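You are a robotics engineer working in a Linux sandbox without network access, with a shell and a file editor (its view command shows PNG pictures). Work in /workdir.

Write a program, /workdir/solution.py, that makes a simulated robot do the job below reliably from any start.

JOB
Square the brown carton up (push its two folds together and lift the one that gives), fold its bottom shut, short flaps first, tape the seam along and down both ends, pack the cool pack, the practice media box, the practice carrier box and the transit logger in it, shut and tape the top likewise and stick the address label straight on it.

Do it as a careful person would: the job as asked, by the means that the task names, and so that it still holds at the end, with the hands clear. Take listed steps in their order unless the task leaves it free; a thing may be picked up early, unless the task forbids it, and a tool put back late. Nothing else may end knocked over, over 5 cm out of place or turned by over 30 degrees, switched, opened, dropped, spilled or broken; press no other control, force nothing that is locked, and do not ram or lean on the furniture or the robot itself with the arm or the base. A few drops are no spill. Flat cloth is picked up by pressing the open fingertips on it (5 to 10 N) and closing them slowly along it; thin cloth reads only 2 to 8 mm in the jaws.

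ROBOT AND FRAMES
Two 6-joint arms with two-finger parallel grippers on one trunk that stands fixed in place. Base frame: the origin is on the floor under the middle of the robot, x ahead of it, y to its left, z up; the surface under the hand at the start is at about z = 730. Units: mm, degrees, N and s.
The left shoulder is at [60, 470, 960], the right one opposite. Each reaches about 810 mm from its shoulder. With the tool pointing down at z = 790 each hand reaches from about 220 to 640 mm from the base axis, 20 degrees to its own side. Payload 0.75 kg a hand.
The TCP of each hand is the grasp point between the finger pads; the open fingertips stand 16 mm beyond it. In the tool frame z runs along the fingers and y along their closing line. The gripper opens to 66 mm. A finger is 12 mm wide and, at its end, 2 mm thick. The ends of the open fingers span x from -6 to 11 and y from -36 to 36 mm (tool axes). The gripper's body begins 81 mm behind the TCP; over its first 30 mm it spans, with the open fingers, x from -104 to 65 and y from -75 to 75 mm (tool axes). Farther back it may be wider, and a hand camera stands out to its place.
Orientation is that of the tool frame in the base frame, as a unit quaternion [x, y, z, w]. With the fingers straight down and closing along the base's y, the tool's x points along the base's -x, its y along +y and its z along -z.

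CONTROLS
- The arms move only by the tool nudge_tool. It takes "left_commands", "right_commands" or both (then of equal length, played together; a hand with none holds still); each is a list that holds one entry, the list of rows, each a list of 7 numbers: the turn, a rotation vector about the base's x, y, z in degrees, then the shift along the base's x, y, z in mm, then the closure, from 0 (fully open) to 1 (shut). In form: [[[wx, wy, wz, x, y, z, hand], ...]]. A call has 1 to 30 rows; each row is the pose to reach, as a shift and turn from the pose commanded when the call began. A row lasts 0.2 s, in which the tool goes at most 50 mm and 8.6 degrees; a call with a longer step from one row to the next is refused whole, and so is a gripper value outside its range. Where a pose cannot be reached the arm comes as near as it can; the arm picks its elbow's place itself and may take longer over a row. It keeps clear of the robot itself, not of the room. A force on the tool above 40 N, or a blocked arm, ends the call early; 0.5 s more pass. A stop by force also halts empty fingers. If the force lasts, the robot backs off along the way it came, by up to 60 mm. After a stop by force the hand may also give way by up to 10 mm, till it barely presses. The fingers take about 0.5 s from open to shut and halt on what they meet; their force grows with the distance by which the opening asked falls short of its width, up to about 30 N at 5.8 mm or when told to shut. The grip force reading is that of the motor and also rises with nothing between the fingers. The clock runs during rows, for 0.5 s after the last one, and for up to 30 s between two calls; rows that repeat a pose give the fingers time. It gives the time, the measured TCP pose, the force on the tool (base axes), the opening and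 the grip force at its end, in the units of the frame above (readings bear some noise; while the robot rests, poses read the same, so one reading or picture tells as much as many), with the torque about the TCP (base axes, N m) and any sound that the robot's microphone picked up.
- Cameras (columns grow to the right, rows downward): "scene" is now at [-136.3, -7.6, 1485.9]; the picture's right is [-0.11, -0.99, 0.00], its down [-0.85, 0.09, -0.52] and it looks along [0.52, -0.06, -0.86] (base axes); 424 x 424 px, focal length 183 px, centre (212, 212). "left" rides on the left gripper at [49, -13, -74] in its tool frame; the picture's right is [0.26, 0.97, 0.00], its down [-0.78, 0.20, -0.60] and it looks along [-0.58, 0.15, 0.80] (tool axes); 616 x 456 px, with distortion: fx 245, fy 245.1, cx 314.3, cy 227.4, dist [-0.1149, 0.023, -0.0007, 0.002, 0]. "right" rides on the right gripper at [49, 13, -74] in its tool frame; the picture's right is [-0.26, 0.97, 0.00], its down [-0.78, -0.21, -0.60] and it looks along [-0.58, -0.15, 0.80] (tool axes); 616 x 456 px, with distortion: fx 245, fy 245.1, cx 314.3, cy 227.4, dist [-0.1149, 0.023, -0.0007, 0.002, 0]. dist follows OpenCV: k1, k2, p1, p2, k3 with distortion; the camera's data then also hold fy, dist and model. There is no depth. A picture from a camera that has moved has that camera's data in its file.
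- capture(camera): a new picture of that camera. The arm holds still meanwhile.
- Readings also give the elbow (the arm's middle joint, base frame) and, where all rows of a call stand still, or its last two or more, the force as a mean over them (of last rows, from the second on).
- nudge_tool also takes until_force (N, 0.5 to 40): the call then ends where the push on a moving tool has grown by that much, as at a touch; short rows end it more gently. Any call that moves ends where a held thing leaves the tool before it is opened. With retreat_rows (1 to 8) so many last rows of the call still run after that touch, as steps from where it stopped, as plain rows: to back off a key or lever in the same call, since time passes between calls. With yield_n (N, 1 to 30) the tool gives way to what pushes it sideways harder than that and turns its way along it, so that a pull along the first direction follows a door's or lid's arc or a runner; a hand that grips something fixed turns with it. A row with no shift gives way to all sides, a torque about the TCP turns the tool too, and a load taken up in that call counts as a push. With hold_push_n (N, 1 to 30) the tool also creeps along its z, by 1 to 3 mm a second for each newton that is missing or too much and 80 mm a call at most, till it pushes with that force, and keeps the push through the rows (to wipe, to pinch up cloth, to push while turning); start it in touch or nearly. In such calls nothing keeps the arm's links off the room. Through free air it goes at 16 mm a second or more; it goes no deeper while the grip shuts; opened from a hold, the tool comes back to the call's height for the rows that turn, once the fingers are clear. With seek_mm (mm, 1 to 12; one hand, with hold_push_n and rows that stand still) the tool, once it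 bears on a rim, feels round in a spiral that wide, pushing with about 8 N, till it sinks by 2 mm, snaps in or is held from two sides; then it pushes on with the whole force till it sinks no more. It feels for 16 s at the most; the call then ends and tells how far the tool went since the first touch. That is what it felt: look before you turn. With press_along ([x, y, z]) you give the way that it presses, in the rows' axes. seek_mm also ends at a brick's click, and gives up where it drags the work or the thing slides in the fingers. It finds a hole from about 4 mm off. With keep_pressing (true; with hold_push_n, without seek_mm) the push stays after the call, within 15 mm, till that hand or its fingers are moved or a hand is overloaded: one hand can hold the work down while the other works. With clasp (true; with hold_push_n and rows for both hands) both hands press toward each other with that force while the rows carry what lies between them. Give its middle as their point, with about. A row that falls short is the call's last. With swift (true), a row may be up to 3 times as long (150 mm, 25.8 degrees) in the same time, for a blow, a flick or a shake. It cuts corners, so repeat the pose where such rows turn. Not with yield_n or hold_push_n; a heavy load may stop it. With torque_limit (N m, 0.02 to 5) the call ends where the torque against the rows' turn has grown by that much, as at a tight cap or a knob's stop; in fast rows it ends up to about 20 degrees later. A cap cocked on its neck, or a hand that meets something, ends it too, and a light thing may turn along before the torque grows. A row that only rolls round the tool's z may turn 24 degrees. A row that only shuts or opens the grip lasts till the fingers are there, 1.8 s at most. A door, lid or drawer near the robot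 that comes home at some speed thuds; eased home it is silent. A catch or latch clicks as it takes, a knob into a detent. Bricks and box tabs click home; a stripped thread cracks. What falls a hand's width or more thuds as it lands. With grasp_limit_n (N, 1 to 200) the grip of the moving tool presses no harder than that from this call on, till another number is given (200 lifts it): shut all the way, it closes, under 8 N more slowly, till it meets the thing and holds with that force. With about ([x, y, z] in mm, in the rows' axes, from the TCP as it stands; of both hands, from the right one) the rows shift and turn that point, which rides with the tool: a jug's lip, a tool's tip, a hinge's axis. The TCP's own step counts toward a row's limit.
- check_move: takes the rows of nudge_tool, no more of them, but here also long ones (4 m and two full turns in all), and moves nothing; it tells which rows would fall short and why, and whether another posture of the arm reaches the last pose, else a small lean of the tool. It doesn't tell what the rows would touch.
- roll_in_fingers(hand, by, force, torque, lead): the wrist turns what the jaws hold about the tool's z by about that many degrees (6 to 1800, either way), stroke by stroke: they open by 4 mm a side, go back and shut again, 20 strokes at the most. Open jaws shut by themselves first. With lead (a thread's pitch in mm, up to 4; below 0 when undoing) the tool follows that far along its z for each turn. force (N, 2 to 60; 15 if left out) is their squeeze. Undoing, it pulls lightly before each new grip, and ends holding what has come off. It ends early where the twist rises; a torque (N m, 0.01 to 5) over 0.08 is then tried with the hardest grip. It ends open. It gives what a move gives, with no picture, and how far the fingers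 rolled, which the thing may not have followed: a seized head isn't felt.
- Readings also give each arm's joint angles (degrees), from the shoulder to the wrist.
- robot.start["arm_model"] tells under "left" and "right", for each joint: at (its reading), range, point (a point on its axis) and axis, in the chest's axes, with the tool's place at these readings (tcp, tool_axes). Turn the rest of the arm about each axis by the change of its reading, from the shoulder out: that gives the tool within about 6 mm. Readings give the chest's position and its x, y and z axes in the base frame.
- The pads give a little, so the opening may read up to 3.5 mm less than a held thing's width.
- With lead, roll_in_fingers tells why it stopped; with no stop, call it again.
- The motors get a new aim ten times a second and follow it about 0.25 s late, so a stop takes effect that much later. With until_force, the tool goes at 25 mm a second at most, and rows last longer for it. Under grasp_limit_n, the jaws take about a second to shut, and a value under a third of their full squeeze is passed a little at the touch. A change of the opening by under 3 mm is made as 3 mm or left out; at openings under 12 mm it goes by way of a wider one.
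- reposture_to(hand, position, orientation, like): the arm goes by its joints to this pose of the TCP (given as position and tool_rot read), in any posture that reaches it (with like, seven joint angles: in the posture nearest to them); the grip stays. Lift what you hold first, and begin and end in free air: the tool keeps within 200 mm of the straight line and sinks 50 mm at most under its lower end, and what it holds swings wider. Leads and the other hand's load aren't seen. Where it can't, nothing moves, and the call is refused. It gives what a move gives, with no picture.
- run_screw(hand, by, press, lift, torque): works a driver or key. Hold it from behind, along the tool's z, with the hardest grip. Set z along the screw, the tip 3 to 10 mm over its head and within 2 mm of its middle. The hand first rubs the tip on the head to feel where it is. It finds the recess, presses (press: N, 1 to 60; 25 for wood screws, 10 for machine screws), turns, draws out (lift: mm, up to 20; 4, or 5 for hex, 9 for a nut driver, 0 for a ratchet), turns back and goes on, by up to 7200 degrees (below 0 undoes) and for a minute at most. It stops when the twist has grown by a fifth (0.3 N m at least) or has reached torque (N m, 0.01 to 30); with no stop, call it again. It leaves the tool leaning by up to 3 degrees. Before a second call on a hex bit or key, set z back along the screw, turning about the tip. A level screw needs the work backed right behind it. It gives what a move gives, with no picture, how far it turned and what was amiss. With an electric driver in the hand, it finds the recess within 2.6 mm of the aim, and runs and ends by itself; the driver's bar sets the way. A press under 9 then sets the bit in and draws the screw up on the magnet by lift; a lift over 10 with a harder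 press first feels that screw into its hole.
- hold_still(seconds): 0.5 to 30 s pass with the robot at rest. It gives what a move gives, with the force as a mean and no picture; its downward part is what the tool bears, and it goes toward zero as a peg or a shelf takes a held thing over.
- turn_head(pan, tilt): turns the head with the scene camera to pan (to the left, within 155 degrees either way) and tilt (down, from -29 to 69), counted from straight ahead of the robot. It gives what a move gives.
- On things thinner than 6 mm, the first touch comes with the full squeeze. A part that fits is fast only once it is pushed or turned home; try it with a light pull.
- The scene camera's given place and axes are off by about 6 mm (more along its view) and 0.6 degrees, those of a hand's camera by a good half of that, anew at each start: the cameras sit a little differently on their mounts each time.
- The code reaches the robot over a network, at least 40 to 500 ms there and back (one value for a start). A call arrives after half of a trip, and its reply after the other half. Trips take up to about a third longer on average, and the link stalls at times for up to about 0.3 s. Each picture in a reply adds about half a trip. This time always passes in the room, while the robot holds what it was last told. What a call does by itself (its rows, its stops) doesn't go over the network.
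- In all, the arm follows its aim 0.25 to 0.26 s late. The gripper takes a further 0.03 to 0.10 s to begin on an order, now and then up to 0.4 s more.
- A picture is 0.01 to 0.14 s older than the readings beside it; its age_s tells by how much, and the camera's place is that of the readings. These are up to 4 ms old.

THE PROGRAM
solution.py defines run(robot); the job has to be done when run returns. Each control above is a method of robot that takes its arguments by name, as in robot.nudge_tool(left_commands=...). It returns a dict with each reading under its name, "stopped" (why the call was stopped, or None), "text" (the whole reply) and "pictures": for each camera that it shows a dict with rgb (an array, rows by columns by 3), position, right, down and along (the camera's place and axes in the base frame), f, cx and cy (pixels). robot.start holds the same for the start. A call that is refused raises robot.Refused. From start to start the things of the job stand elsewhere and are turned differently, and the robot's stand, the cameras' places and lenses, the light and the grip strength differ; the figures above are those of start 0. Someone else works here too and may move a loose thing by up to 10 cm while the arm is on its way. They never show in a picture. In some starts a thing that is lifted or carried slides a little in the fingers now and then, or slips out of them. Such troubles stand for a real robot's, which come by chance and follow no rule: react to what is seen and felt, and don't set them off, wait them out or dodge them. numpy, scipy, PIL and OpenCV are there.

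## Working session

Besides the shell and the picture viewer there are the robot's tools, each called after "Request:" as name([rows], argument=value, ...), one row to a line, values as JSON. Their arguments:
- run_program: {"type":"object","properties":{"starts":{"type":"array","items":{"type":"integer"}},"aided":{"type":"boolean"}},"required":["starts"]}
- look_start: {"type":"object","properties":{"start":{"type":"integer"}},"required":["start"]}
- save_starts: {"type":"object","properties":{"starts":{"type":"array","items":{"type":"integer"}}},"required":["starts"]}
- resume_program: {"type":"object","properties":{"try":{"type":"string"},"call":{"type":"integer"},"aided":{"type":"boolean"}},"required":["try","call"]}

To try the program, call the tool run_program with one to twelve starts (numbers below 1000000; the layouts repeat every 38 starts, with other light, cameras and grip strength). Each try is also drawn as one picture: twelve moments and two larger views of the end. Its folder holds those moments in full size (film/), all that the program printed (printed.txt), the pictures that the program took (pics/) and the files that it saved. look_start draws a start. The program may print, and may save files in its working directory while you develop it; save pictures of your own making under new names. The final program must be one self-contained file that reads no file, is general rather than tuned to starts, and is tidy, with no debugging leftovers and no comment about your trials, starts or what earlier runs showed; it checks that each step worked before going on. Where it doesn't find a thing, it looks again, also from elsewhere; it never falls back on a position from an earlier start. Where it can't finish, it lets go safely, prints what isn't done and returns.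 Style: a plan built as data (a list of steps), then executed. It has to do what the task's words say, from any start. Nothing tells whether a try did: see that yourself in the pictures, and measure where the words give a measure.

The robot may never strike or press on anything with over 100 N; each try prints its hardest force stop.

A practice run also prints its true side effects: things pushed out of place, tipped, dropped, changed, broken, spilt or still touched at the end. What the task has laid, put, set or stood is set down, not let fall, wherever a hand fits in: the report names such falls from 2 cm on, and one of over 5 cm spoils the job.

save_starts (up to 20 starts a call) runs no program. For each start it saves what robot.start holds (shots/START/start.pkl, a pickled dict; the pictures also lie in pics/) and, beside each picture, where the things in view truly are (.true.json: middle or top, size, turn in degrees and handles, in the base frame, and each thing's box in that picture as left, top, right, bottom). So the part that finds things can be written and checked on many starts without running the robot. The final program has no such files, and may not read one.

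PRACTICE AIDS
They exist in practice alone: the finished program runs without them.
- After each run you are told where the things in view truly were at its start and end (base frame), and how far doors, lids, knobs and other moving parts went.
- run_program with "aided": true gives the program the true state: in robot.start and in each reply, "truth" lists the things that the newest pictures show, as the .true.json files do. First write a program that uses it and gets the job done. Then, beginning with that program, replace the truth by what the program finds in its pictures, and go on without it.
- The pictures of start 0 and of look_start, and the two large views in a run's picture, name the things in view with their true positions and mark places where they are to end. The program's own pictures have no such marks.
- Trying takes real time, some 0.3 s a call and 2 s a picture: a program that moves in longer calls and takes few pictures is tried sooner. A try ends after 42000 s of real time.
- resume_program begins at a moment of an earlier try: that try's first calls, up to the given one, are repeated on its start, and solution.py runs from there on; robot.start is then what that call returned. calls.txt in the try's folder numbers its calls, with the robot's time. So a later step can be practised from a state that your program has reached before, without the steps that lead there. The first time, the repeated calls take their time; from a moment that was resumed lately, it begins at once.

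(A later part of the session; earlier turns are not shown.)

```bash
cd /workdir && cat src/e_see.py src/h_tape.py src/z_plan.py
```

```text
# ---------------------------------------------------------------- finding things in pictures

TINTS = {"brown": (4, 0.085), "orange": (0, 0.2), "yellow": (27, 0.14), "pale green": (110, 0.04), "green": (110, 0.13),
         "blue": (-179, 0.14)}  # hue, and the saturation from which it counts
Part = namedtuple("Part", "cue weight faces holes", defaults=(0,))  # all faces show the cue, but for so many last ones


def colours(view):
    """Hue, saturation and relative brightness of each pixel."""
    if "colours" not in view.maps:
        r, g, b = cv2.split((cv2.GaussianBlur(view.rgb.astype(np.float32), (0, 0), 0.6) / view.camera.white).astype(np.float32))
        u, v, level = r - b, (2 * g - r - b) / 3 ** 0.5, np.maximum(np.maximum(r, g), b)
        view.maps["colours"] = bearing(v, u), np.hypot(u, v) / (r + g + b + 0.02), level / np.percentile(level[::4, ::4], 88)
    return view.maps["colours"]


def evidence(view, cue):
    """For each pixel: 1 where it shows the cue, -1 where it doesn't, 0 where it is too dark to tell."""
    if cue not in view.maps:
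        hue, saturation, level = colours(view)
        lit = np.clip((level - 0.38) / 0.15, 0, 1)
        if cue == "light":
            shown = np.clip((level - 0.65) / 0.25, -1, 1)
        elif cue == "print":
            detail = cv2.morphologyEx(level, cv2.MORPH_BLACKHAT, np.ones((7, 7)))
            shown = np.clip(cv2.blur(detail, (7, 7)) / 0.04 - 1, -0.6, 1) * lit
        else:
            centre, half = TINTS[cue]
            kin = np.clip((24 - abs((hue - centre + 180) % 360 - 180)) / 10, 0, 1)
            shown = np.clip((saturation * kin - half) / min(half, 0.14), -1, 1)
            shown = shown * np.where(shown > 0, np.clip((level - 0.1) / 0.1, 0, 1), lit)
        view.maps[cue] = shown.astype(np.float32)
    return view.maps[cue]


def table_colour(view):
    pixels = view.project(skin((280, -560, TABLE), (620, 420, TABLE), 10)).round().astype(int)
    pixels = pixels[((pixels >= 0) & (pixels < view.rgb.shape[1::-1])).all(1)]
    samples = view.rgb[pixels[:, 1], pixels[:, 0]].astype(float)
    return np.median(samples[samples.min(1) >= np.percentile(samples.min(1), 70)], axis=0)


def outline(faces, pieces=4):
    """The faces with more points along their sides, so that they can bend with the lens."""
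    shares = np.arange(pieces)[:, None] / pieces
    return (faces[:, :, None] * (1 - shares) + np.roll(faces, -1, 1)[:, :, None] * shares).reshape(len(faces), -1, 3)


class Window:
    """The evidence for a part in the region of one view where it may be."""

    def __init__(self, view, part, slack, size):
        self.view = view
        self.signs = [1] * (len(part.faces) - part.holes) + [-1] * part.holes
        points = part.faces.reshape(-1, 3)
        distance = np.linalg.norm(points - view.p, axis=1).mean()
        pixels = view.project((points[:, None] + corners((-slack, -slack, 0), (slack, slack, slack))).reshape(-1, 3))
        shape = view.rgb.shape[1::-1]
        self.low, high = (np.clip(edge, 0, shape).astype(int) for edge in (pixels.min(0), pixels.max(0) + 1))
        self.usable = (high - self.low).min() > 6 and (points.mean(0) - view.p) @ view.R[:, 2] > 20
        if self.usable:
            region = evidence(view, part.cue)[self.low[1]:high[1], self.low[0]:high[0]]
            extent = np.maximum((high - self.low) * size // (high - self.low).max(), 2)
            self.evidence, self.zoom = cv2.resize(region, tuple(extent.tolist())), extent / (high - self.low)
            self.weight = part.weight * min(distance / view.K[0, 0], 1.6) ** 2 / self.zoom.prod()

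    def cover(self, faces):
        pixels = (self.view.project(faces.reshape(-1, 3)) + 0.5 - self.low) * self.zoom - 0.5
        mask = np.zeros(self.evidence.shape, np.float32)
        for polygon, sign in zip((np.clip(pixels, -3000, 3000) * 16).astype(np.int32).reshape(len(faces), -1, 2), self.signs):
            cv2.fillPoly(mask, [polygon], sign, shift=4)
        return mask

    def score(self, faces):
        return self.weight * cv2.sumElems(self.cover(faces) * self.evidence)[0]


def fit(model, guess, steps, views, pull=0.0, size=260):
    """The parameters with which the model's parts cover their cues best, and the share of the worst one that agrees.

    The search starts with the given steps; pull is what a step away from the guess costs, in square mm.
    """
    guess, steps = vec(*guess), vec(*steps)
    windows = [[window for window in (Window(view, part, 15 + 3 * steps[0], size) for view in views) if window.usable]
               for part in model(*guess)]

    def score(values):
        outlines = [outline(part.faces) for part in model(*values)]
        return (sum(window.score(faces) for faces, group in zip(outlines, windows) for window in group)
                - pull * abs((values - guess) / np.maximum(steps, 1e-9)).sum())

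    best, top = guess, score(guess)
    for scale in (1, 0.5, 0.25, 0.12, 0.06):
        for _ in range(8):
            before = best
            for step in np.diag(steps * scale)[steps > 0]:
                for trial in (best + step, best - step):
                    value = score(trial)
                    if value > top:
                        best, top = trial, value
                        break
            if best is before:
                break
            value = score(2 * best - before)
            if value > top:
                best, top = 2 * best - before, value
    shares = []
    for part, group in zip(model(*best), windows):
        for sign in (1, -1)[:1 + bool(part.holes)]:
            votes = [sign * window.weight * window.evidence[window.cover(outline(part.faces)) == sign] for window in group]
            shares.append(sum(vote.clip(0).sum() for vote in votes) / (sum(abs(vote).sum() for vote in votes) + 40))
    return best, min(shares)


def search(thing, views):
    """The few places on the table where a thing's outline, seen from above, matches the views best."""
    cell = 4.0
    xs, ys = np.arange(140, 700, cell), np.arange(*thing.y_range, cell)
    grid = np.stack(np.meshgrid(xs, ys), -1).reshape(-1, 2)
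    scores = np.zeros((len(thing.yaws), len(grid)))
    for part in thing.parts:
        points = np.column_stack([grid, np.full(len(grid), TABLE + part.faces[..., 2].max())])
        plan = sum(cv2.remap(evidence(view, part.cue), view.project(points).reshape(len(ys), -1, 2).astype(np.float32),
                             None, cv2.INTER_LINEAR).clip(0) for view in views)
        half = int(np.linalg.norm(part.faces[..., :2], axis=2).max() / cell) + 1.5
        for score, yaw in zip(scores, thing.yaws):
            stamp = np.zeros((int(8 * half),) * 2, np.float32)
            for left, face in zip(range(len(part.faces), 0, -1), part.faces @ rot_z(yaw).T):
                cv2.fillPoly(stamp, [((face[:, :2] / cell + half) * 4).astype(np.int32)], 1 if left > part.holes else -1)
            stamp = cv2.resize(stamp, None, fx=0.25, fy=0.25, interpolation=cv2.INTER_AREA)
            score += part.weight * cv2.filter2D(plan, -1, stamp, borderType=cv2.BORDER_CONSTANT).ravel()
    enough = 0.6 * scores.max()
    for _ in range(4):
        turn, spot = np.unravel_index(scores.argmax(), scores.shape)
        if scores[turn, spot] >= enough:
            yield (*grid[spot], thing.yaws[turn])
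        alike = cos_sin(np.subtract(thing.yaws, thing.yaws[turn]))[0] > 0
        scores[np.ix_(alike, np.linalg.norm(grid - grid[spot], axis=1) < 60)] = -np.inf


def locate(thing, views, last=None):
    """The place of a thing that lies on the table, or None. Where it was last seen has the benefit of the doubt."""
    fits = [fit(thing.model, guess, (5, 5, 5), views, size=170) for guess in search(thing, views)]
    if last:
        values, agreement = fit(thing.model, last[:3], (4, 4, 4), views, pull=12, size=170)
        fits.append((values, 1.15 * agreement))
    values, agreement = max(fits, key=lambda entry: entry[1])
    return Place(*values) if agreement > thing.likeness else None


# ---------------------------------------------------------------- what the things look like

def rectangle(x0, x1, y0, y1, z):
    return np.array([[(x0, y0, z), (x1, y0, z), (x1, y1, z), (x0, y1, z)]], float)


def cuboid(x0, x1, y0, y1, z0, z1):
    low, high = rectangle(x0, x1, y0, y1, z0)[0], rectangle(x0, x1, y0, y1, z1)[0]
    return np.array([high, *([low[k - 1], low[k], high[k], high[k - 1]] for k in range(4))])


def disc(x, y, z, radius):
    c, s = cos_sin(np.arange(0, 360, 22.5))
    return np.column_stack([x + radius * c, y + radius * s, np.full(len(c), z)])[None]


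class Thing:
    """A rigid thing on the table: its looks, its bulk (pairs of corners), and where and how turned to seek it."""

    likeness = 0.62

    def __init__(self, name, parts, bulk, y_range, yaws):
        self.name, self.parts, self.bulk, self.y_range, self.yaws = name, parts, bulk, y_range, yaws

    def model(self, *place):
        return [part._replace(faces=Place(*place).world(part.faces)) for part in self.parts]

    def blocks(self, place):
        return [Block(place, low, high) for low, high in self.bulk]


class Item(Thing):
    """A thing to pack: a block of one tint, or with a printed white top that has a stripe along one side."""

    likeness = 0.36

    def __init__(self, name, length, width, height, tint, stripe=None):
        self.length, self.width, self.height = length, width, height
        x, y = length / 2, width / 2
        parts = [Part(tint, 1, cuboid(1 - x, x - 1, 1 - y, y - 1, 0, height - 1))]
        if stripe:
            parts = [Part(stripe, 0.7, rectangle(2 - x, x - 2, 0.54 * y, y - 2, height)),
                     Part(tint, 0.5, np.vstack([parts[0].faces[::2], rectangle(2 - x, x - 2, 2 - y, 0.54 * y, height)]), 1),
                     Part("print", 0.3, rectangle(-0.7 * x, 0.7 * x, -0.6 * y, 0.3 * y, height))]
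        super().__init__(name, parts, [((-x, -y, 0), (x, y, height))], (-60, 680), range(0, 360 if stripe else 180, 12))


COOL_PACK = Item("cool pack", 100, 54, 24, "blue")
MEDIA_BOX = Item("practice media box", 90, 54, 38, "pale green", "green")
CARRIER_BOX = Item("practice carrier box", 100, 40, 26, "brown", "orange")
LOGGER = Item("transit logger", 68, 40, 18, "yellow")
ITEMS = COOL_PACK, MEDIA_BOX, CARRIER_BOX, LOGGER
GUN = Thing("tape gun", [Part("blue", 1, disc(126, 26, 56, 36)), Part("blue", 1, cuboid(-59, 64, -9, 9, 16, 43))],
            [((-62, -11, 0), (70, 11, 45)), ((70, -28, 0), (178, 80, 58)), ((178, -48, 0), (244, 25, 56))],
            (-720, -100), range(-56, 57, 8))
LABEL = Thing("address label",
              [Part("blue", 2, rectangle(41, 57, -38, 38, 76)),
               Part("light", 0.5, np.vstack([rectangle(-25, 41, -38, 38, 76), rectangle(-25, 82, 38, 58, 76),
                                             rectangle(-25, 82, -58, -38, 76), rectangle(60, 82, -38, 38, 76)]), 3)],
              [((-38, -60, 0), (85, 60, 76))], (-860, -300), range(-60, 61, 10))
FLAT = Thing("flat carton", [Part("brown", 1, np.vstack([cuboid(-124, 124, -257, -38, 3, 11), cuboid(-122, 122, -38, 108, 2, 7)]))],
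             [((-125, -258, 0), (125, 110, 13))], (-520, 420), range(-60, 61, 6))

HALF_WIDTH, HALF_LENGTH, HALF_HEIGHT, FLAP = 78.5, 113.5, 50.75, 74.0
ON_FLAPS, ON_BOTTOM = 126.0, 52.5  # height of the carton's middle


class Box(namedtuple("Box", "x y yaw z pitch shear near far left right skirt")):
    """The opened carton: its middle, its turn about its own y, its upper flaps' folds, and its lower half's length."""

    @property
    def middle(self):
        return Place(*self[:4])

    @property
    def rim(self):
        return Place(self.x, self.y, self.yaw, self.z + HALF_HEIGHT)

    @property
    def lid(self):
        return Place(self.x, self.y, self.yaw, self.z + ON_BOTTOM)

    def faces(self):
        across, along = rot_z(self.shear) @ X * HALF_WIDTH, Y * HALF_LENGTH
        faces = []
        for middle, half, fold, top in ((-across, along, self.near, 51), (across, -along, self.far, 51),
                                        (along, across, self.left, 47), (-along, -across, self.right, 47)):
            c, s = cos_sin(fold)
            edge = np.array([middle - half, middle + half]) + Z * top
            faces.append([*edge, *(edge[::-1] - Z * (top + self.skirt))])
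            faces.append([*edge, *(edge[::-1] + FLAP * (c * Z + s * unit(np.cross(half, Z))))])
        return np.array(faces) @ rot_y(self.pitch).T

    def block(self):
        points = self.faces().reshape(-1, 3)
        return Block(self.middle, points.min(0), points.max(0))

    def fitted(self, views, **steps):
        """The carton as the views show it, with its place and the named figures free, and how well it agrees."""
        def model(*values):
            return [Part("brown", 1, Place(*values[:4]).world(Box(*values).faces()))]

        box, steps = self, [{"x": 8, "y": 8, "yaw": 4, **steps}.get(field, 0) for field in self._fields]
        for _ in range(5):
            values, agreement = fit(model, box, steps, views, pull=6)
            box, before = Box(*values), box
            if box.middle.distance(before.middle) < 15:
                break
        return box, agreement


# ---------------------------------------------------------------- taping

TAPING_SPOT = Place(390, -118, 14)
GUN_GRIP, GUN_ROLLER, GUN_WEIGHT = vec(46, 0, 29), vec(230, -33, 29), vec(125, 10, 29)
GUN_HOLD = rot_y(-4) @ DOWN
WALL = HALF_LENGTH + 12  # where the roller's axis is when it touches an end wall


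class HeldGun:
    """How the tape gun sits in the right hand, and the poses that bring its roller to the carton."""

    def __init__(self, job):
        self.job, self.arm = job, job.rig.right
        self.slip = np.zeros(5)

    def in_tool(self, points, slip):
        return ((points - GUN_GRIP) @ rotation((0, *slip[3:])).T + slip[:3]) @ GUN_HOLD

    def measure(self):
        def model(*slip):
            return [part._replace(faces=self.in_tool(part.faces, slip) @ self.arm.now.R.T + self.arm.now.p) for part in GUN.parts]

        self.slip, agreement = fit(model, self.slip, (3, 1, 2, 2, 2), self.job.rig.look(self.arm), pull=1, size=400)
        if agreement < 0.8 or not 15 < self.arm.gap < 27 or abs(self.slip[3]) > 14 or norm(self.slip[:3]) > 20:
            raise Trouble("the tape gun has slipped")

    def at(self, y, z, heading, force=(0, 0)):
        """The roller at y along the seam and z above it, the gun's head turned from straight down toward y."""
        c, s = cos_sin(heading)
        R = frame(-X, (0, s, -c)) @ rotation((0, *self.slip[3:])).T @ GUN_HOLD
        return {self.arm: self.job.box.lid.pose((0, y, z), R, self.in_tool(GUN_ROLLER, self.slip), (0, *force), SHUT)}

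    def roller(self):
        return self.job.box.lid.local(self.arm.now.p + self.arm.now.R @ self.in_tool(GUN_ROLLER, self.slip))


def take_gun(job):
    rig, arm = job.rig, job.rig.right

    def hand(place, lift=0.0):
        return {arm: place.pose(GUN_GRIP + Z * lift, GUN_HOLD, grip=closure(38))}

    place = job.approach(GUN, *(lambda place, lift=lift: hand(place, lift) for lift in (95, 42, 0)), within=1.5)
    if arm.miss() > 6:
        raise Trouble("the fingers do not get down round the tape gun's handle")
    pose = arm.goal
    rig.move({arm: pose.gripping(SHUT)}, hold=3)
    del job.places[GUN]
    job.held[arm] = GUN, place, pose
    gun = HeldGun(job)
    gun.measure()
    arm.carried = gun.in_tool(np.vstack([corners(*block) for block in GUN.bulk]), gun.slip)
    arm.load = (4.5, gun.in_tool(GUN_WEIGHT, gun.slip))
    rig.move({arm: arm.goal.shifted(Z * 60)}, speed=5)
    rig.move({arm: arm.goal.shifted(Z * 140)}, speed=12)
    return gun


def put_back(job, arm):
    thing, place, pose = job.held[arm]
    job.travel({arm: pose.shifted(Z * (170 if thing is GUN else 65)).gripping(SHUT)}, speed=16, turn=4)
    set_down(job, arm, pose)
    job.places[thing] = place


def tape_seam(job):
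    rig, (left, right) = job.rig, job.rig.arms

    def astride(box, z, press=0.0):
        return {left: box.lid.tip((0, 70, z), rot_z(-8) @ sideways(left, 22), -Z * press)}

    def on_far_flap(z, press=0.0):
        return {left: job.box.lid.tip((60, 92, z), rot_z(-42) @ sideways(left, 68), -Z * press, SHUT)}

    slide_box(job, TAPING_SPOT, 12)
    job.park(right)
    box = job.approach(None, lambda box: astride(box, 95))
    rig.move(astride(box, 60), speed=20)
    rig.settle(left)
    rig.move(astride(box, 0, 10), speed=6)
    job.box = box._replace(near=90, far=90, left=90, right=90)
    job.see_box()
    gun = take_gun(job)
    job.travel(gun.at(-190, 40, 5), speed=14, turn=3.5)
    gun.measure()
    job.see_box()

    rig.move(gun.at(-WALL - 16, -55, 3), speed=12, turn=3)
    rig.settle(right)
    rig.move(gun.at(-WALL, -55, 3, (8, 0)), speed=3)
    rig.move(gun.at(-WALL, -4, 3, (8, 1)), speed=4)
    rig.move(gun.at(-WALL - 3, 10, 3, (3, 1)), gun.at(-WALL, 26, 3), gun.at(-99, 26, 3), speed=5)
    gun.measure()
    rig.move(gun.at(-101, 26, 3), speed=5)
    rig.settle(right)
    rig.move(gun.at(-101, 12, 3, (0, -6)), speed=3)
    rig.move(gun.at(-25, 12, -5, (1, -6)), speed=5)
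    if gun.roller()[1] < -50:
        raise Trouble("the roller is caught")

    rig.move(astride(job.box, 45), speed=6)
    rig.move(on_far_flap(35), speed=15)
    rig.settle(left)
    rig.move(on_far_flap(0, 12), speed=5)
    job.see_box()
    rig.move(gun.at(60, 12, -15, (1, -6)), gun.at(108, 12, -32, (1, -4)), speed=5, turn=2)
    rig.move(gun.at(116, 20, -36), gun.at(WALL + 12, 18, -46), gun.at(WALL + 12, 0, -55), speed=4, turn=2)
    gun.measure()
    rig.move(gun.at(WALL + 10, -2, -55), speed=4)
    rig.settle(right)
    rig.move(gun.at(WALL, -2, -55, (-5, 0)), speed=3)
    rig.move(gun.at(WALL, -55, -55, (-5, -1)), speed=4)
    rig.move(*(gun.at(WALL + out, -55, heading, (-7, 0)) for heading, out in ((-41, 0), (-34, 1), (-27, 4))), speed=3, turn=2)
    rig.move(gun.at(WALL + 14, -50, -38), gun.at(WALL + 14, 45, -38), gun.at(0, 70, -10), gun.at(-190, 60, 5), speed=14, turn=3)
    rig.move(on_far_flap(50), speed=8)
    put_back(job, right)
    job.travel({arm: camera_at(arm, job.box.lid.world((0, 240 * arm.side, 130)), job.box.lid.world((0, 100 * arm.side, 0)), Z)
                for arm in rig.arms})
    job.see_box()


# ---------------------------------------------------------------- the plan

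Step = namedtuple("Step", "name action arguments tries", defaults=((), 3))
PLAN = [
    Step("calibrate and find the things", survey),
    Step("square the carton up", square_up, tries=5),
    Step("stand it bottom up", stand_up),
    Step("fold the bottom shut", fold_shut),
    Step("tape the bottom", tape_seam),
    Step("turn the carton over", turn_over),
    Step("spread the top flaps", spread_flaps),
    Step("pack the cool pack", pack, (COOL_PACK, 50, 7, 0, -14)),
    Step("pack the practice media box", pack, (MEDIA_BOX, -55, 7, 25, 15)),
    Step("pack the practice carrier box", pack, (CARRIER_BOX, 50, 7 + COOL_PACK.height, 0, -14)),
    Step("pack the transit logger", pack, (LOGGER, -52, 7 + MEDIA_BOX.height, 25, 12)),
    Step("fold the top shut", fold_shut),
    Step("tape the top", tape_seam),
]


def let_go(job):
    """Put down what the hands hold and take them clear of the work."""
    rig = job.rig
    for arm in rig.arms:
        if arm in job.held and arm.gap < 8:
            thing, job.places[thing], _ = job.held.pop(arm)
            arm.carried, arm.load = np.zeros((0, 3)), (0.0, ZERO)
    grips = {arm: SHUT if arm in job.held else min(arm.goal.grip, closure(arm.gap + 12)) for arm in rig.arms}
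    rig.move({arm: arm.now.gripping(grips[arm]) for arm in rig.arms}, speed=8)
    rig.move({arm: arm.goal.shifted(Z * 8 - arm.goal.R[:, 2] * 25) for arm in rig.arms}, speed=8)
    rig.move({arm: arm.goal.shifted(Z * np.clip(1000 - arm.goal.p[2], 0, 90) + Y * 25 * arm.side) for arm in rig.arms}, speed=15)
    for arm in list(job.held):
        put_back(job, arm)
    job.park(*rig.arms)


def perform(job, step):
    for job.attempt in range(step.tries):
        try:
            step.action(job, *step.arguments)
            return True
        except (Trouble, job.rig.robot.Refused) as trouble:
            print(f"{step.name}: {trouble}")
        try:
            let_go(job)
        except (Trouble, job.rig.robot.Refused) as trouble:
            print(f"letting go: {trouble}")
    return False


def run(robot):
    job = Job(robot)
    for index, step in enumerate(PLAN):
        if not perform(job, step):
            print("Not done:", "; ".join(step.name for step in PLAN[index:]))
            return
    print("Done.")
```

```bash
cd /workdir && cat dev/addon.py dev/lg.sh && sed -n '/^def longs/,/^def align/p' dev/s2.py
```

```text
# ======== DEV ADD-ON
import pickle,time,sys,base64,zlib
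np.set_printoptions(precision=1,suppress=True,linewidth=220,legacy='1.21')
def I(v): return '['+' '.join('%d'%round(x) for x in np.ravel(v))+']'
def log(*a):
    with open('log.txt','a') as f: print(*a,file=f)
def caller():
    f=sys._getframe(2)
    while f.f_code.co_name in('travel','approach','park','<lambda>','wrapped','move','settle','find','see_box','<dictcomp>','<listcomp>'): f=f.f_back
    return f.f_code.co_name,f.f_lineno
def true_box(T):
    th=[180-t['now'] if 'back' in n else t['now'] for n,t in T.items() if n.endswith('wall')]; th=th[0] if th else 90
    c,s=cos_sin(th); M={'front':vec(0,75*c,-75*s-1.75),'back':vec(0,-75*c,75*s+1.75),'left':vec(0,110+1.75*s,1.75*c),'right':vec(0,-110-1.75*s,-1.75*c)}; A=[];B=[]
    for n,t in T.items():
        w=n.split()
        if n=='brown carton': A.append(M['front']); B.append(t['centre'])
        elif w[-1]=='wall': A.append(M[w[2]]); B.append(t['centre'])
        elif w[-1]=='flap': A.append(M[w[2]]+X*(1 if w[3]=='top' else -1)*(50.75 if w[2] in('front','back') else 47)); B.append(t['pivot'])
    if len(A)<3: return '?'
    A=np.array(A);B=SPY.mine(np.array(B,float)); R=Rotation.align_vectors(B-B.mean(0),A-A.mean(0))[0].as_matrix(); O=B.mean(0)-R@A.mean(0)-Z*TABLE
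    fl=' '.join(''.join(w[0] for w in n.split()[2:4])+'%d'%t['now'] for n,t in sorted(T.items(),key=lambda a:a[0].split()[::-1]) if 'flap' in n and abs(t['now'])>2.5)
    yaw=bearing(-R[0,1],R[1,1]); u=rot_z(-yaw)@R[:,0]
    return f"T{I((*O[:2],yaw,O[2]))} p{bearing(-u[2],u[0]):.0f} r{R[2,1]*57.3:.0f} s{th-90:.0f} {fl}"
def true_place(thing,T,raw=False):
    n={GUN:'blue tape gun',FLAT:'brown carton'}.get(thing,thing.name); t=T.get(n)
    if not t: return None
    p=vec(*(t['handles'][0] if thing is GUN else t['centre'])); yaw=t['yaw']+90*(thing in(LABEL,FLAT))
    return p if raw else vec(*SPY.mine(p)[:2],yaw+SPY.yaw,p[2]-TABLE,t['tilt'])
class Spy:
    def __init__(s,robot): s.r=robot; s.start=robot.start; s.Refused=robot.Refused; s.n=0; s.T={}; s.all={}; s.yaw=0; s.shift=ZERO; s.clock=0
    def mine(s,p): return p@rot_z(s.yaw).T+s.shift
    def __getattr__(s,name):
        def call(**k):
            s.n+=1; o=getattr(s.r,name)(**k)
            if name=='capture': s.T.update({t['name']:t for t in o.get('truth',[])}); s.all.update(s.T)
            else: s.T={}; s.clock=o.get('clock',0)
            if o.get('stopped'): log('  STOP',s.n,o['stopped'][:400])
            for l in o['text'].splitlines():
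                if 'short' in l: log('  SHORT',s.n,l[:10],l[50:170])
            return o
        return call
def note(rig,kind):
    fn,line=caller(); job=JOB; F=job.box.rim if job.box and not job.box.pitch and fn not in('pick','take_gun') else job.places.get(FLAT,ROOM) if fn in('buckle','slide_flat','square_up') else ROOM
    heard=rig.heard[HEARD[0]:] if len(rig.heard)>=HEARD[0] else rig.heard; HEARD[0]=len(rig.heard); n=SPY.n; extra=''
    if fn in WATCH and kind=='m':
        SPY.capture(camera='scene'); extra=true_box(SPY.T)
        for a,h in job.held.items():
            t=true_place(h[0],SPY.T); extra+=' held'+I(t) if t is not None else ''
    if GUNS and job.held.get(rig.right,[0])[0] is GUN and job.box: extra='roller'+I(GUNS[-1].roller())+' '+extra
    log(n,'%.0f'%SPY.clock,kind,f'{fn}:{line}',*[a.name[0]+I(F.local(a.now.tip))+'e'+I((a.now.tip-a.goal.tip)@F.R)+('g%.0f'%a.gap if a.gap<64 else '')+('F'+I(a.wrench[:3]) if norm(a.wrench[:3])>22 else '')+('b'+I(a.bias*10) if abs(a.bias[1:3]).max()>.6 else '') for a in rig.arms],heard.strip(),extra)
def wrap(cls,name,after):
    f=getattr(cls,name)
    def wrapped(s,*a,**k):
        r=f(s,*a,**k); after(s,r,*a); return r
    setattr(cls,name,wrapped)
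HEARD=[0]; GUNS=[]; JOB=SPY=None
wrap(Rig,'move',lambda s,r,*a:note(s,'m')); wrap(Rig,'travel',lambda s,r,*a:note(s,'t')); wrap(Rig,'settle',lambda s,r,*a:note(s,'s'))
wrap(Job,'find',lambda s,r,t,*a:log('  find',t.name,I(r[:3]),*['T'+I(p) for p in [true_place(t,SPY.T)] if p is not None]))
wrap(Box,'fitted',lambda s,r,*a:log('  box',I(r[0][:4]),'s%.0f'%r[0].shear,I(r[0][6:10]),'%.2f'%r[1],true_box(SPY.T)))
wrap(HeldGun,'__init__',lambda s,r,*a:GUNS.append(s))
def gun_truth(s,r,*a):
    t=SPY.T.get('blue tape gun'); out=''
    if t:
        o,c=(GUN_HOLD@s.arm.now.R.T@(SPY.mine(vec(*p))-s.arm.now.p) for p in (t['handles'][0],t['centre'])); w=np.degrees(np.cross(unit((93,17.5,0)),unit(c-o))); out='T'+I((*(o+rotation(w)@vec(46,0,0)),*w[1:]))
    log('  gun',s.slip,I(GUN_HOLD@s.in_tool(GUN_ROLLER,s.slip)-GUN_ROLLER+GUN_GRIP),out)
wrap(HeldGun,'measure',gun_truth)
def keep(rig,views,*a):
    with open('views.pkl','ab') as f:
        for k,v in enumerate(views): pickle.dump((SPY.n-len(views)+1+k,v.camera.name,v.camera.white,v.p,v.R,v.K,v.dist,v.camera.arm and tuple(v.camera.arm.now),dict(SPY.T),SPY.yaw,SPY.shift,JOB.box and tuple(JOB.box),caller()),f)
wrap(Rig,'look',keep)
THINGS={t.name:t for t in (*ITEMS,GUN,LABEL,FLAT)}
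def flat(o):
    if isinstance(o,Thing): return ('thing',o.name)
    if isinstance(o,Arm): return ('arm',o.name)
    if isinstance(o,dict): return ('dict',[(flat(k),flat(v)) for k,v in o.items()])
    if isinstance(o,(tuple,list,set)): return (type(o).__name__,[flat(x) for x in o])
    return ('raw',o)
def grow(o):
    k,v=o
    if k=='raw': return v
    if k=='thing': return THINGS[v]
    if k=='arm': return getattr(JOB.rig,v)
    if k=='dict': return {grow(a):grow(b) for a,b in v}
    v=[grow(x) for x in v]; return {'tuple':tuple,'list':list,'set':set}[k](v) if k in('tuple','list','set') else globals()[k](*v)
def holders(): return [JOB,*JOB.rig.arms,*JOB.rig.cameras.values()]
def run(robot):
    global JOB,SPY
    SPY=Spy(robot); JOB=job=Job(SPY); t0=time.time(); first=0
    if STATE:
        name,SPY.n,SPY.yaw,SPY.shift,state=pickle.loads(zlib.decompress(base64.b64decode(STATE))); first=[s.name for s in PLAN].index(FIRST or name)
        for h,d in zip(holders(),state): vars(h).update(grow(d))
    for i,step in list(enumerate(PLAN+[Step('end',None)]))[first:]:
        if i>first:
            job.rig.read(SPY.hold_still(seconds=.5))
            pickle.dump((step.name,SPY.n,SPY.yaw,SPY.shift,[flat({k:v for k,v in vars(h).items() if k!='rig'}) for h in holders()]),open(f'ck{i}.pkl','wb'))
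        log('==',i,step.name,'call',SPY.n,'clock %.0f'%SPY.clock,time.strftime('%T'))
        if i>LAST or not step.action: break
        def action(*a):
            try: return step.action(*a)
            except Trouble as t: log('!!',t); raise
        if not perform(job,step._replace(action=action,tries=min(step.tries,TRIES))): print('GAVE UP at',i); break
        if i==0 and SPY.all:
            P=[(true_place(t,SPY.all,1),p) for t,p in job.places.items()]; A=np.array([a[:2] for a,p in P if a is not None]); B=np.array([p[:2] for a,p in P if a is not None]); a,b=A-A.mean(0),B-B.mean(0)
            SPY.yaw=bearing((a[:,0]*b[:,1]-a[:,1]*b[:,0]).sum(),(a*b).sum()); SPY.shift=vec(*B.mean(0),0)-rot_z(SPY.yaw)@vec(*A.mean(0),0)
            log('frame',SPY.yaw,SPY.shift,*[t.name[-11:]+I(p[:3])+I(p[:2]-true_place(t,SPY.all)[:2]) for t,p in job.places.items() if true_place(t,SPY.all) is not None])
#!/bin/bash
# lg.sh run from-pattern nlines
grep -m1 -A$3 -E "$2" /workdir/runs/$1/log.txt | python3 -c "
import sys,re
last={}
for l in sys.stdin:
    l=re.sub(r'b\[[^]]*\]','',l.rstrip()); l=re.sub(r' p90 r-?0','',l); l=re.sub(r'^(\d+) \d+ (\w) \w*?(\w{1,5}):\d*(\d\d\d) ',r'\1\2 \4 ',l)
    for h in 'lr':
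        m=re.search(r' '+h+r'\[[^]]*\]e\[[^]]*\](g\d+)?(F\[[^]]*\])?',l)
        if m:
            k=m.group(0).split('F')[0]
            if last.get(h)==k: l=l.replace(m.group(0),'')
            last[h]=k
    print(re.sub(' +',' ',l)[:${4:-200}])
"
def longs(b,H):
    O,Q,th=rep(b,'start'); O=V(*O[:2],H+3.75)
    def L(x,y,z,lean=22,F=0,Fx=0): return push('left',O+Q@V(x+34,y,z),Q@Rz(-AZ)@Rx(-lean)@Rz(90)@DOWN,Q@V(Fx,0,-F),0)
    def Rr(psi,x=25,y=-86,z=-8,F=0,tau=22,Fx=0):
        R0=Q@Ry(-tau)@Rx(52)@Rz(-90)@DOWN; T=rot(R0[:,2],-psi)
        return push('right',O+Q@V(x,y,z)+T@Q@Ry(-tau)@X*34,T@R0,Q@V(Fx,0,-F),0)
    def chk(tag):
        O,Q,th=rep(b,tag); O[2]=H+3.75; print('    ',*[(Q.T@(tz(b,h)+b.R[h][:,1]*s*34-O)).round().astype(int) for h in HANDS for s in (1,-1)],b.f['left'].round(),b.f['right'].round())
        if b.o['stopped'] and 'left the tool' not in b.o['stopped']: raise SystemExit
    b.go(left=[L(-108,120,110,55),L(-108,84,55,55)],right=[Rr(0,38,-120,110,tau=0),Rr(0,30,-84,50,tau=0)]); b.settle()
    b.go(left=L(-108,84,22,55),right=Rr(0,z=16,tau=0),v=8); b.settle(n=2,axes=V(1,1,0))
    b.go(left=L(-108,84,-8,55,F=12),right=Rr(0,F=13,tau=0),v=8); chk('down')
    for psi in (20,40,57):
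        b.go(right=Rr(psi,F=13,Fx=-psi/25),w=4); chk(psi)
    finish(b,H,O,Q)
def finish(b,H,O,Q):
    def chk(tag):
        O,Q,th=rep(b,tag); z=O[2]; O[2]=H+3.75; print('    ',*[(Q.T@(tz(b,h)+b.R[h][:,1]*s*34-O)).round().astype(int) for h in HANDS for s in (1,-1)],b.f['left'].round(),b.f['right'].round())
        if abs(z-H+47)>5: raise SystemExit
        return O,Q
    def L(x,y,z,lean=22,F=0,Fx=0): return push('left',O+Q@V(x,y,z),Q@Rz(-AZ)@Rx(-lean)@Rz(90)@DOWN,Q@V(Fx,0,-F),0)
    tx=lambda:(Q.T@(tz(b,'left')-O))[0]
    b.go(left=[L(-70,80,62,40),L(-66,35,60)],v=15); b.settle('left'); chk('over')
    b.go(left=[L(-26,35,58,Fx=5),L(6,35,45,Fx=6,F=2)],v=8); O,Q=chk('level'); e=-tx()
    b.go(left=L(e,35,29,Fx=3,F=5),v=6); O,Q=chk('more')
    p,R=b.p['right'],b.R['right']
    b.go(right=[(p+Q@V(-4,-2,10),R),(p+Q@V(-9,-30,27),R)],v=6); chk('loose')
    b.go(right=[(p+Q@V(-12,-70,52),R),(p+Q@V(-12,-120,110),R)],v=12); O,Q=chk('out')
    b.go(left=L(0,35,2,F=12),v=6); chk('flat')
def align(b,to,yaw,dz=20,lift=8):
```

```bash
cd /workdir && dev/lg.sh 088_start3 "== 3" 60 170
```

```text
== 3 fold the bottom shut call 144 clock 209 09:48:45
145t 301 l[0 174 72]e[0 0 1] r[-1 -175 70]e[-1 -1 -1]
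 box [366 -39 5 126] s-3 [-2 0 0 0] 0.97 T[364 -42 5 126] s-4
149m 301 l[0 136 52]e[0 0 1] r[0 -137 50]e[0 -1 -1] T[364 -42 5 126] s-4
 box [366 -39 5 126] s-3 [-4 0 0 0] 0.97 T[364 -42 5 126] s-4
153s 301
154m 304 l[-3 66 -1]e[-3 -2 -2] r[-3 -66 -2]e[-3 2 -4] T[360 -42 6 126] s-1 lb90 rb92
156m 305 l[-2 70 -11]e[-2 -1 -1] r[-1 -69 -5]e[-1 3 5] T[363 -42 6 126] s-1 lb105 rb96
158m 307 l[0 65 130]e[0 1 -3] r[0 -66 132]e[0 -1 -1] T[362 -41 6 126] s-2 lb55 rb52
160t 326 l[-77 119 117]e[0 -1 2] r[68 -120 111]e[0 0 1]
 box [366 -40 6 126] s-2 [-2 2 50 50] 0.97 T[362 -41 6 126] s-2 lb55 rb52
164m 327 l[-75 85 56]e[0 1 1] r[68 -84 50]e[0 0 0] T[362 -41 6 126] s-2 lb55 rb52
166m 328 l[-74 84 26]e[0 0 0] r[59 -85 21]e[0 1 -1] T[362 -41 6 126] s-2 lb55 rb52
167s 329
168m 330 l[-73 87 -12]e[1 3 -4] r[59 -85 -10]e[0 1 -2] T[364 -41 6 126] s-2 lb108 rb109
170m 331 r[31 -66 22]e[-3 2 2] T[365 -41 6 126] s-2 bb43 lb108 rb99
172m 332 l[-66 35 60]e[0 0 0] r[30 -66 22]e[-4 2 2] T[364 -41 7 126] s-2 bb44 lb84 rb99
173s 333
174m 334 l[-2 33 50]e[-4 -2 5] r[34 -70 22]e[0 -2 2] T[375 -44 3 126] s-0 bb47 fb32 lb86 rb99 bt3
 box [375 -42 4 126] s-2 [37 46 88 95] 0.98 T[376 -44 3 126] s-0 bb47 fb32 lb86 rb99 bt3
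179m 338 l[7 31 39]e[-6 -4 10] r[32 -72 20]e[5 -8 0] T[398 -48 -5 126] s2 bb56 fb31 lb88 rb101 bt8
181m 339 l[-8 32 26]e[-8 -3 -3] r[31 -72 21]e[4 -7 1] T[397 -48 -6 126] s2 bb51 fb18 lb88 rb100 ft-5
183m 340 l[-10 32 25]e[-10 -3 -4] r[42 -76 16]e[3 -1 5] T[395 -48 -6 126] s2 bb35 fb18 lb88 rb95 bt5
185m 341 l[-8 33 25]e[-8 -2 -4] r[39 -82 35]e[0 -1 0] T[397 -52 -8 126] s0 bb26 fb16 lb84 rb82
187m 342 l[-8 34 25]e[-8 -1 -4] r[39 -190 129]e[-1 0 0] T[397 -52 -8 126] s0 bb25 fb15 lb84 rb82
 box [379 -48 5 126] s-2 [55 55 88 95] 0.93 T[397 -52 -8 126] s0 bb25 fb15 lb84 rb82
192m 345 l[-6 40 -4]e[-6 0 -6] r[32 -184 129]e[-1 0 1] T[407 -53 -9 126] s0 bb25 fb15 lb92 rb82
194m 347 l[1 120 119]e[1 0 -1] T[408 -52 -9 126] s1 bb25 fb15 lb84 rb82
== 4 tape the bottom call 196 clock 270 09:51:24
198t 226 l[9 171 47]e[2 2 -1] r[-8 -170 47]e[-1 0 -1]
 box [407 -46 -8 126] s-2 [47 47 88 95] 0.97 T[408 -52 -9 126] s1 bb25 fb15 lb84 rb82
201m 226 l[-57 163 47]e[2 2 -1] r[4 -174 47]e[-1 0 -1] T[408 -52 -9 126] s1 bb25 fb15 lb84 rb82
203t 226 l[6 170 47]e[-1 0 0] r[-7 -171 49]e[0 0 1]
 box [408 -42 -8 126] s-2 [47 47 88 95] 0.98 T[408 -52 -9 126] s1 bb25 fb15 lb84 rb82
207m 226 l[5 136 -22]e[-1 -1 1] r[-4 -139 -24]e[2 -1 -1] T[408 -52 -9 126] s1 bb25 fb15 lb84 rb82
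 box [408 -48 -12 126] s-2 [47 47 88 95] 0.95 T[408 -52 -9 126] s1 bb25 fb15 lb84 rb82
212m 226 l[-6 173 45]e[-1 1 -2] r[2 -170 48]e[0 -1 0] T[408 -52 -9 126] s1 bb25 fb15 lb84 rb82
214t 226 l[6 170 47]e[-1 1 0] r[-7 -171 49]e[0 0 1]
 box [409 -43 -8 126] s-2 [47 47 88 95] 0.97 T[408 -52 -9 126] s1 bb25 fb15 lb84 rb82
218m 226 l[5 137 -21]e[-1 1 2] r[-6 -136 -22]e[0 1 0] T[408 -52 -9 126] s1 bb25 fb15 lb84 rb82
 box [407 -50 -12 126] s-2 [47 47 88 95] 0.95 T[408 -52 -9 126] s1 bb25 fb15 lb84 rb82
223m 226 l[7 173 46]e[-1 2 -1] r[-6 -169 49]e[0 0 1] T[408 -52 -9 126] s1 bb25 fb15 lb84 rb82
225t 226 l[6 171 47]e[-1 2 -1] r[-8 -171 49]e[0 0 1]
 box [409 -42 -8 126] s-2 [47 47 88 95] 0.97 T[408 -52 -9 126] s1 bb25 fb15 lb84 rb82
229m 226 l[7 137 -22]e[1 0 1] r[-7 -136 -21]e[-1 2 2] T[408 -52 -9 126] s1 bb25 fb15 lb84 rb82
 box [409 -49 -9 126] s-2 [47 47 88 95] 0.95 T[408 -52 -9 126] s1 bb25 fb15 lb84 rb82
234s 226 l[3 144 -22]e[1 0 1] r[-4 -131 -23]e[1 0 -1]
235m 228 l[4 113 -20]e[0 -2 2] r[-2 -116 -23]e[3 -1 -1] T[411 -52 -12 126] s1 bb25 fb15 lb84 rb82
237m 229 l[-48 35 -19]e[0 -1 1] r[33 -180 -20]e[-1 0 -1] T[393 -119 11 127] s1 bb24 fb15 lb84 rb82
239m 230 l[-47 34 -19]e[1 -2 4] r[34 -180 -23]e[0 0 -1] T[393 -120 12 127] s1 bb24 fb15 lb84 rb82
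241m 231 l[-67 88 48]e[0 0 0] r[52 -233 45]e[-1 -2 -2] T[392 -119 12 126] s1 bb24 fb15 lb84 rb82
 box [390 -115 12 126] s-2 [47 47 88 95] 0.97 T[392 -119 12 126] s1 bb24 fb15 lb84 rb82
246t 435 l[0 167 47]e[0 0 0] r[-108 -344 73]e[1 -1 0]
248t 436 l[2 71 98]e[2 1 1] r[-108 -345 73]e[1 -1 0]
 box [391 -120 12 126] s-2 [47 47 88 95] 0.96 T[392 -119 12 126] s1 bb24 fb15 lb84 rb82
252m 437 l[0 69 63]e[0 -1 2] r[-105 -340 73]e[1 -1 0] T[392 -119 12 126] s1 bb24 fb15 lb84 rb82
253s 438
254m 439 l[2 72 -6]e[2 2 -8] T[403 -114 8 126] s1 bb21 lb96 rb79
 box [405 -112 7 126] s-2 [90 90 90 90] 0.97 T[403 -114 8 126] s1 bb21 lb96 rb79
259t 402 l[378 -49 171]e[1 3 -8] r[400 -419 106]e[0 0 -2]g38
 find tape gun [356 -426 9] T[351 -428 9 29 0]
```

```bash
cd /workdir && ls runs | tail -50 | tr '\n' ' '; cat runs/072*/printed.txt | head -60 | cut -c1-200
```

```text
050_start3 051_start3 052_start3 053_start3 054_start3 055_start3 056_start3 057_start3 058_start3 059_start3 060_start3 061_start3 062_start3 063_start3 064_start3 065_start3 066_start3 067_start3 068_start3 069_start3 070_start3 071_start3 072_start3 073_start3 074_start3 075_start3 076_start3 077_start3 078_start3 079_start3 080_start3 081_start3 082_start0 082_start14 082_start5 082_start7 083_start3 083_start6 084_start3 084_start6 085_start3 085_start6 086_start14 086_start3 086_start7 087_start14 087_start3 087_start7 088_start14 088_start3 s O=[368.6 -94.2 856.2] yaw=7.0 u=[  0.1   0.1 -57.3] roll=0 th=92.3 bb=50 fb=61 lb=88 rb=88 bt=2 
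flat O=[363.5 -94.  856.2] yaw=7.4 u=[  0.    0.1 -57.3] roll=0 th=92.4 bb=90 fb=90 lb=90 rb=90 [367.7 -55.6 907.1] [ 432.8 -225.1  973.5] [ 1. -1. 25.] [ 1.  0. -5.] 
align O=[362.6 -88.2 856.3] yaw=7.1 u=[  0.    0.  -57.3] roll=0 th=92.1 bb=47 fb=47 lb=88 rb=88 
clasp O=[363.4 -84.  857.7] yaw=7.9 u=[ -0.2   0.7 -57.3] roll=1 th=92.1 bb=47 fb=47 lb=88 rb=88 [343.7  26.2 883.5] [ 379.1 -202.5  871.6] [-6. 12.  2.] [-2. -8.  1.] 
moved O=[353.8 -98.  856.3] yaw=14.5 u=[  0.    0.  -57.3] roll=-0 th=92.1 bb=47 fb=47 lb=88 rb=88 [327.1  11.6 889.5] [ 386.4 -212.2  886.7] [ 3.  4. -7.] [-2. -9.  2.] 
down O=[354.3 -98.5 856.7] yaw=14.2 u=[  0.    0.1 -57.3] roll=0 th=92.1 bb=47 fb=47 lb=88 rb=88 [325.9  10.8 882.1] [ 386.7 -212.9  872.4] [-5. 12.  4.] [ 2. -8.  1.] 
free O=[354.3 -97.3 856.3] yaw=14.3 u=[  0.   -0.  -57.3] roll=-0 th=92.0 bb=47 fb=47 lb=88 rb=88 [305.1  79.5 997.7] [ 406.4 -285.   982.7] [ 3. -4. -3.] [ 0.  0. -4.] 
straddle O=[354.3 -97.3 856.3] yaw=14.3 u=[  0.   -0.  -57.3] roll=-0 th=92.0 bb=47 fb=47 lb=88 rb=88 
flat O=[358.5 -96.5 856.2] yaw=14.2 u=[ -0.1   0.1 -57.3] roll=0 th=92.0 bb=90 fb=81 lb=90 rb=90 ft=-1 [336.7 -30.9 910.1] [ 406.3 -285.2  983. ] [-2.  4. 23.] [ 0.  1. -4.] 
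start O=[358.5 -96.5 856.2] yaw=14.2 u=[ -0.1   0.1 -57.3] roll=0 th=92.0 bb=90 fb=81 lb=90 rb=90 ft=-1 
STOP stopped in row 4 (right hand): the force on the tool passed its limit at 47 N (the reading
grip roller [ 586.4 -418.5  762.4] slip [ 15.1 -31.4  -3.1] f [0. 0. 2.] m [-0.01, 0.18, 0.05] gap 0.0  []
lift roller [ 581.1 -418.9  826.9] slip [ 22.1 -31.9 -70.8] f [ 0.  0. -4.] m [-0.03, -0.14, 0.03] gap 0.0  []
pre roller [   0.1 -141.5  -53.1] hd 3 f [ 1. -1.  3.] 0.0 None 
```

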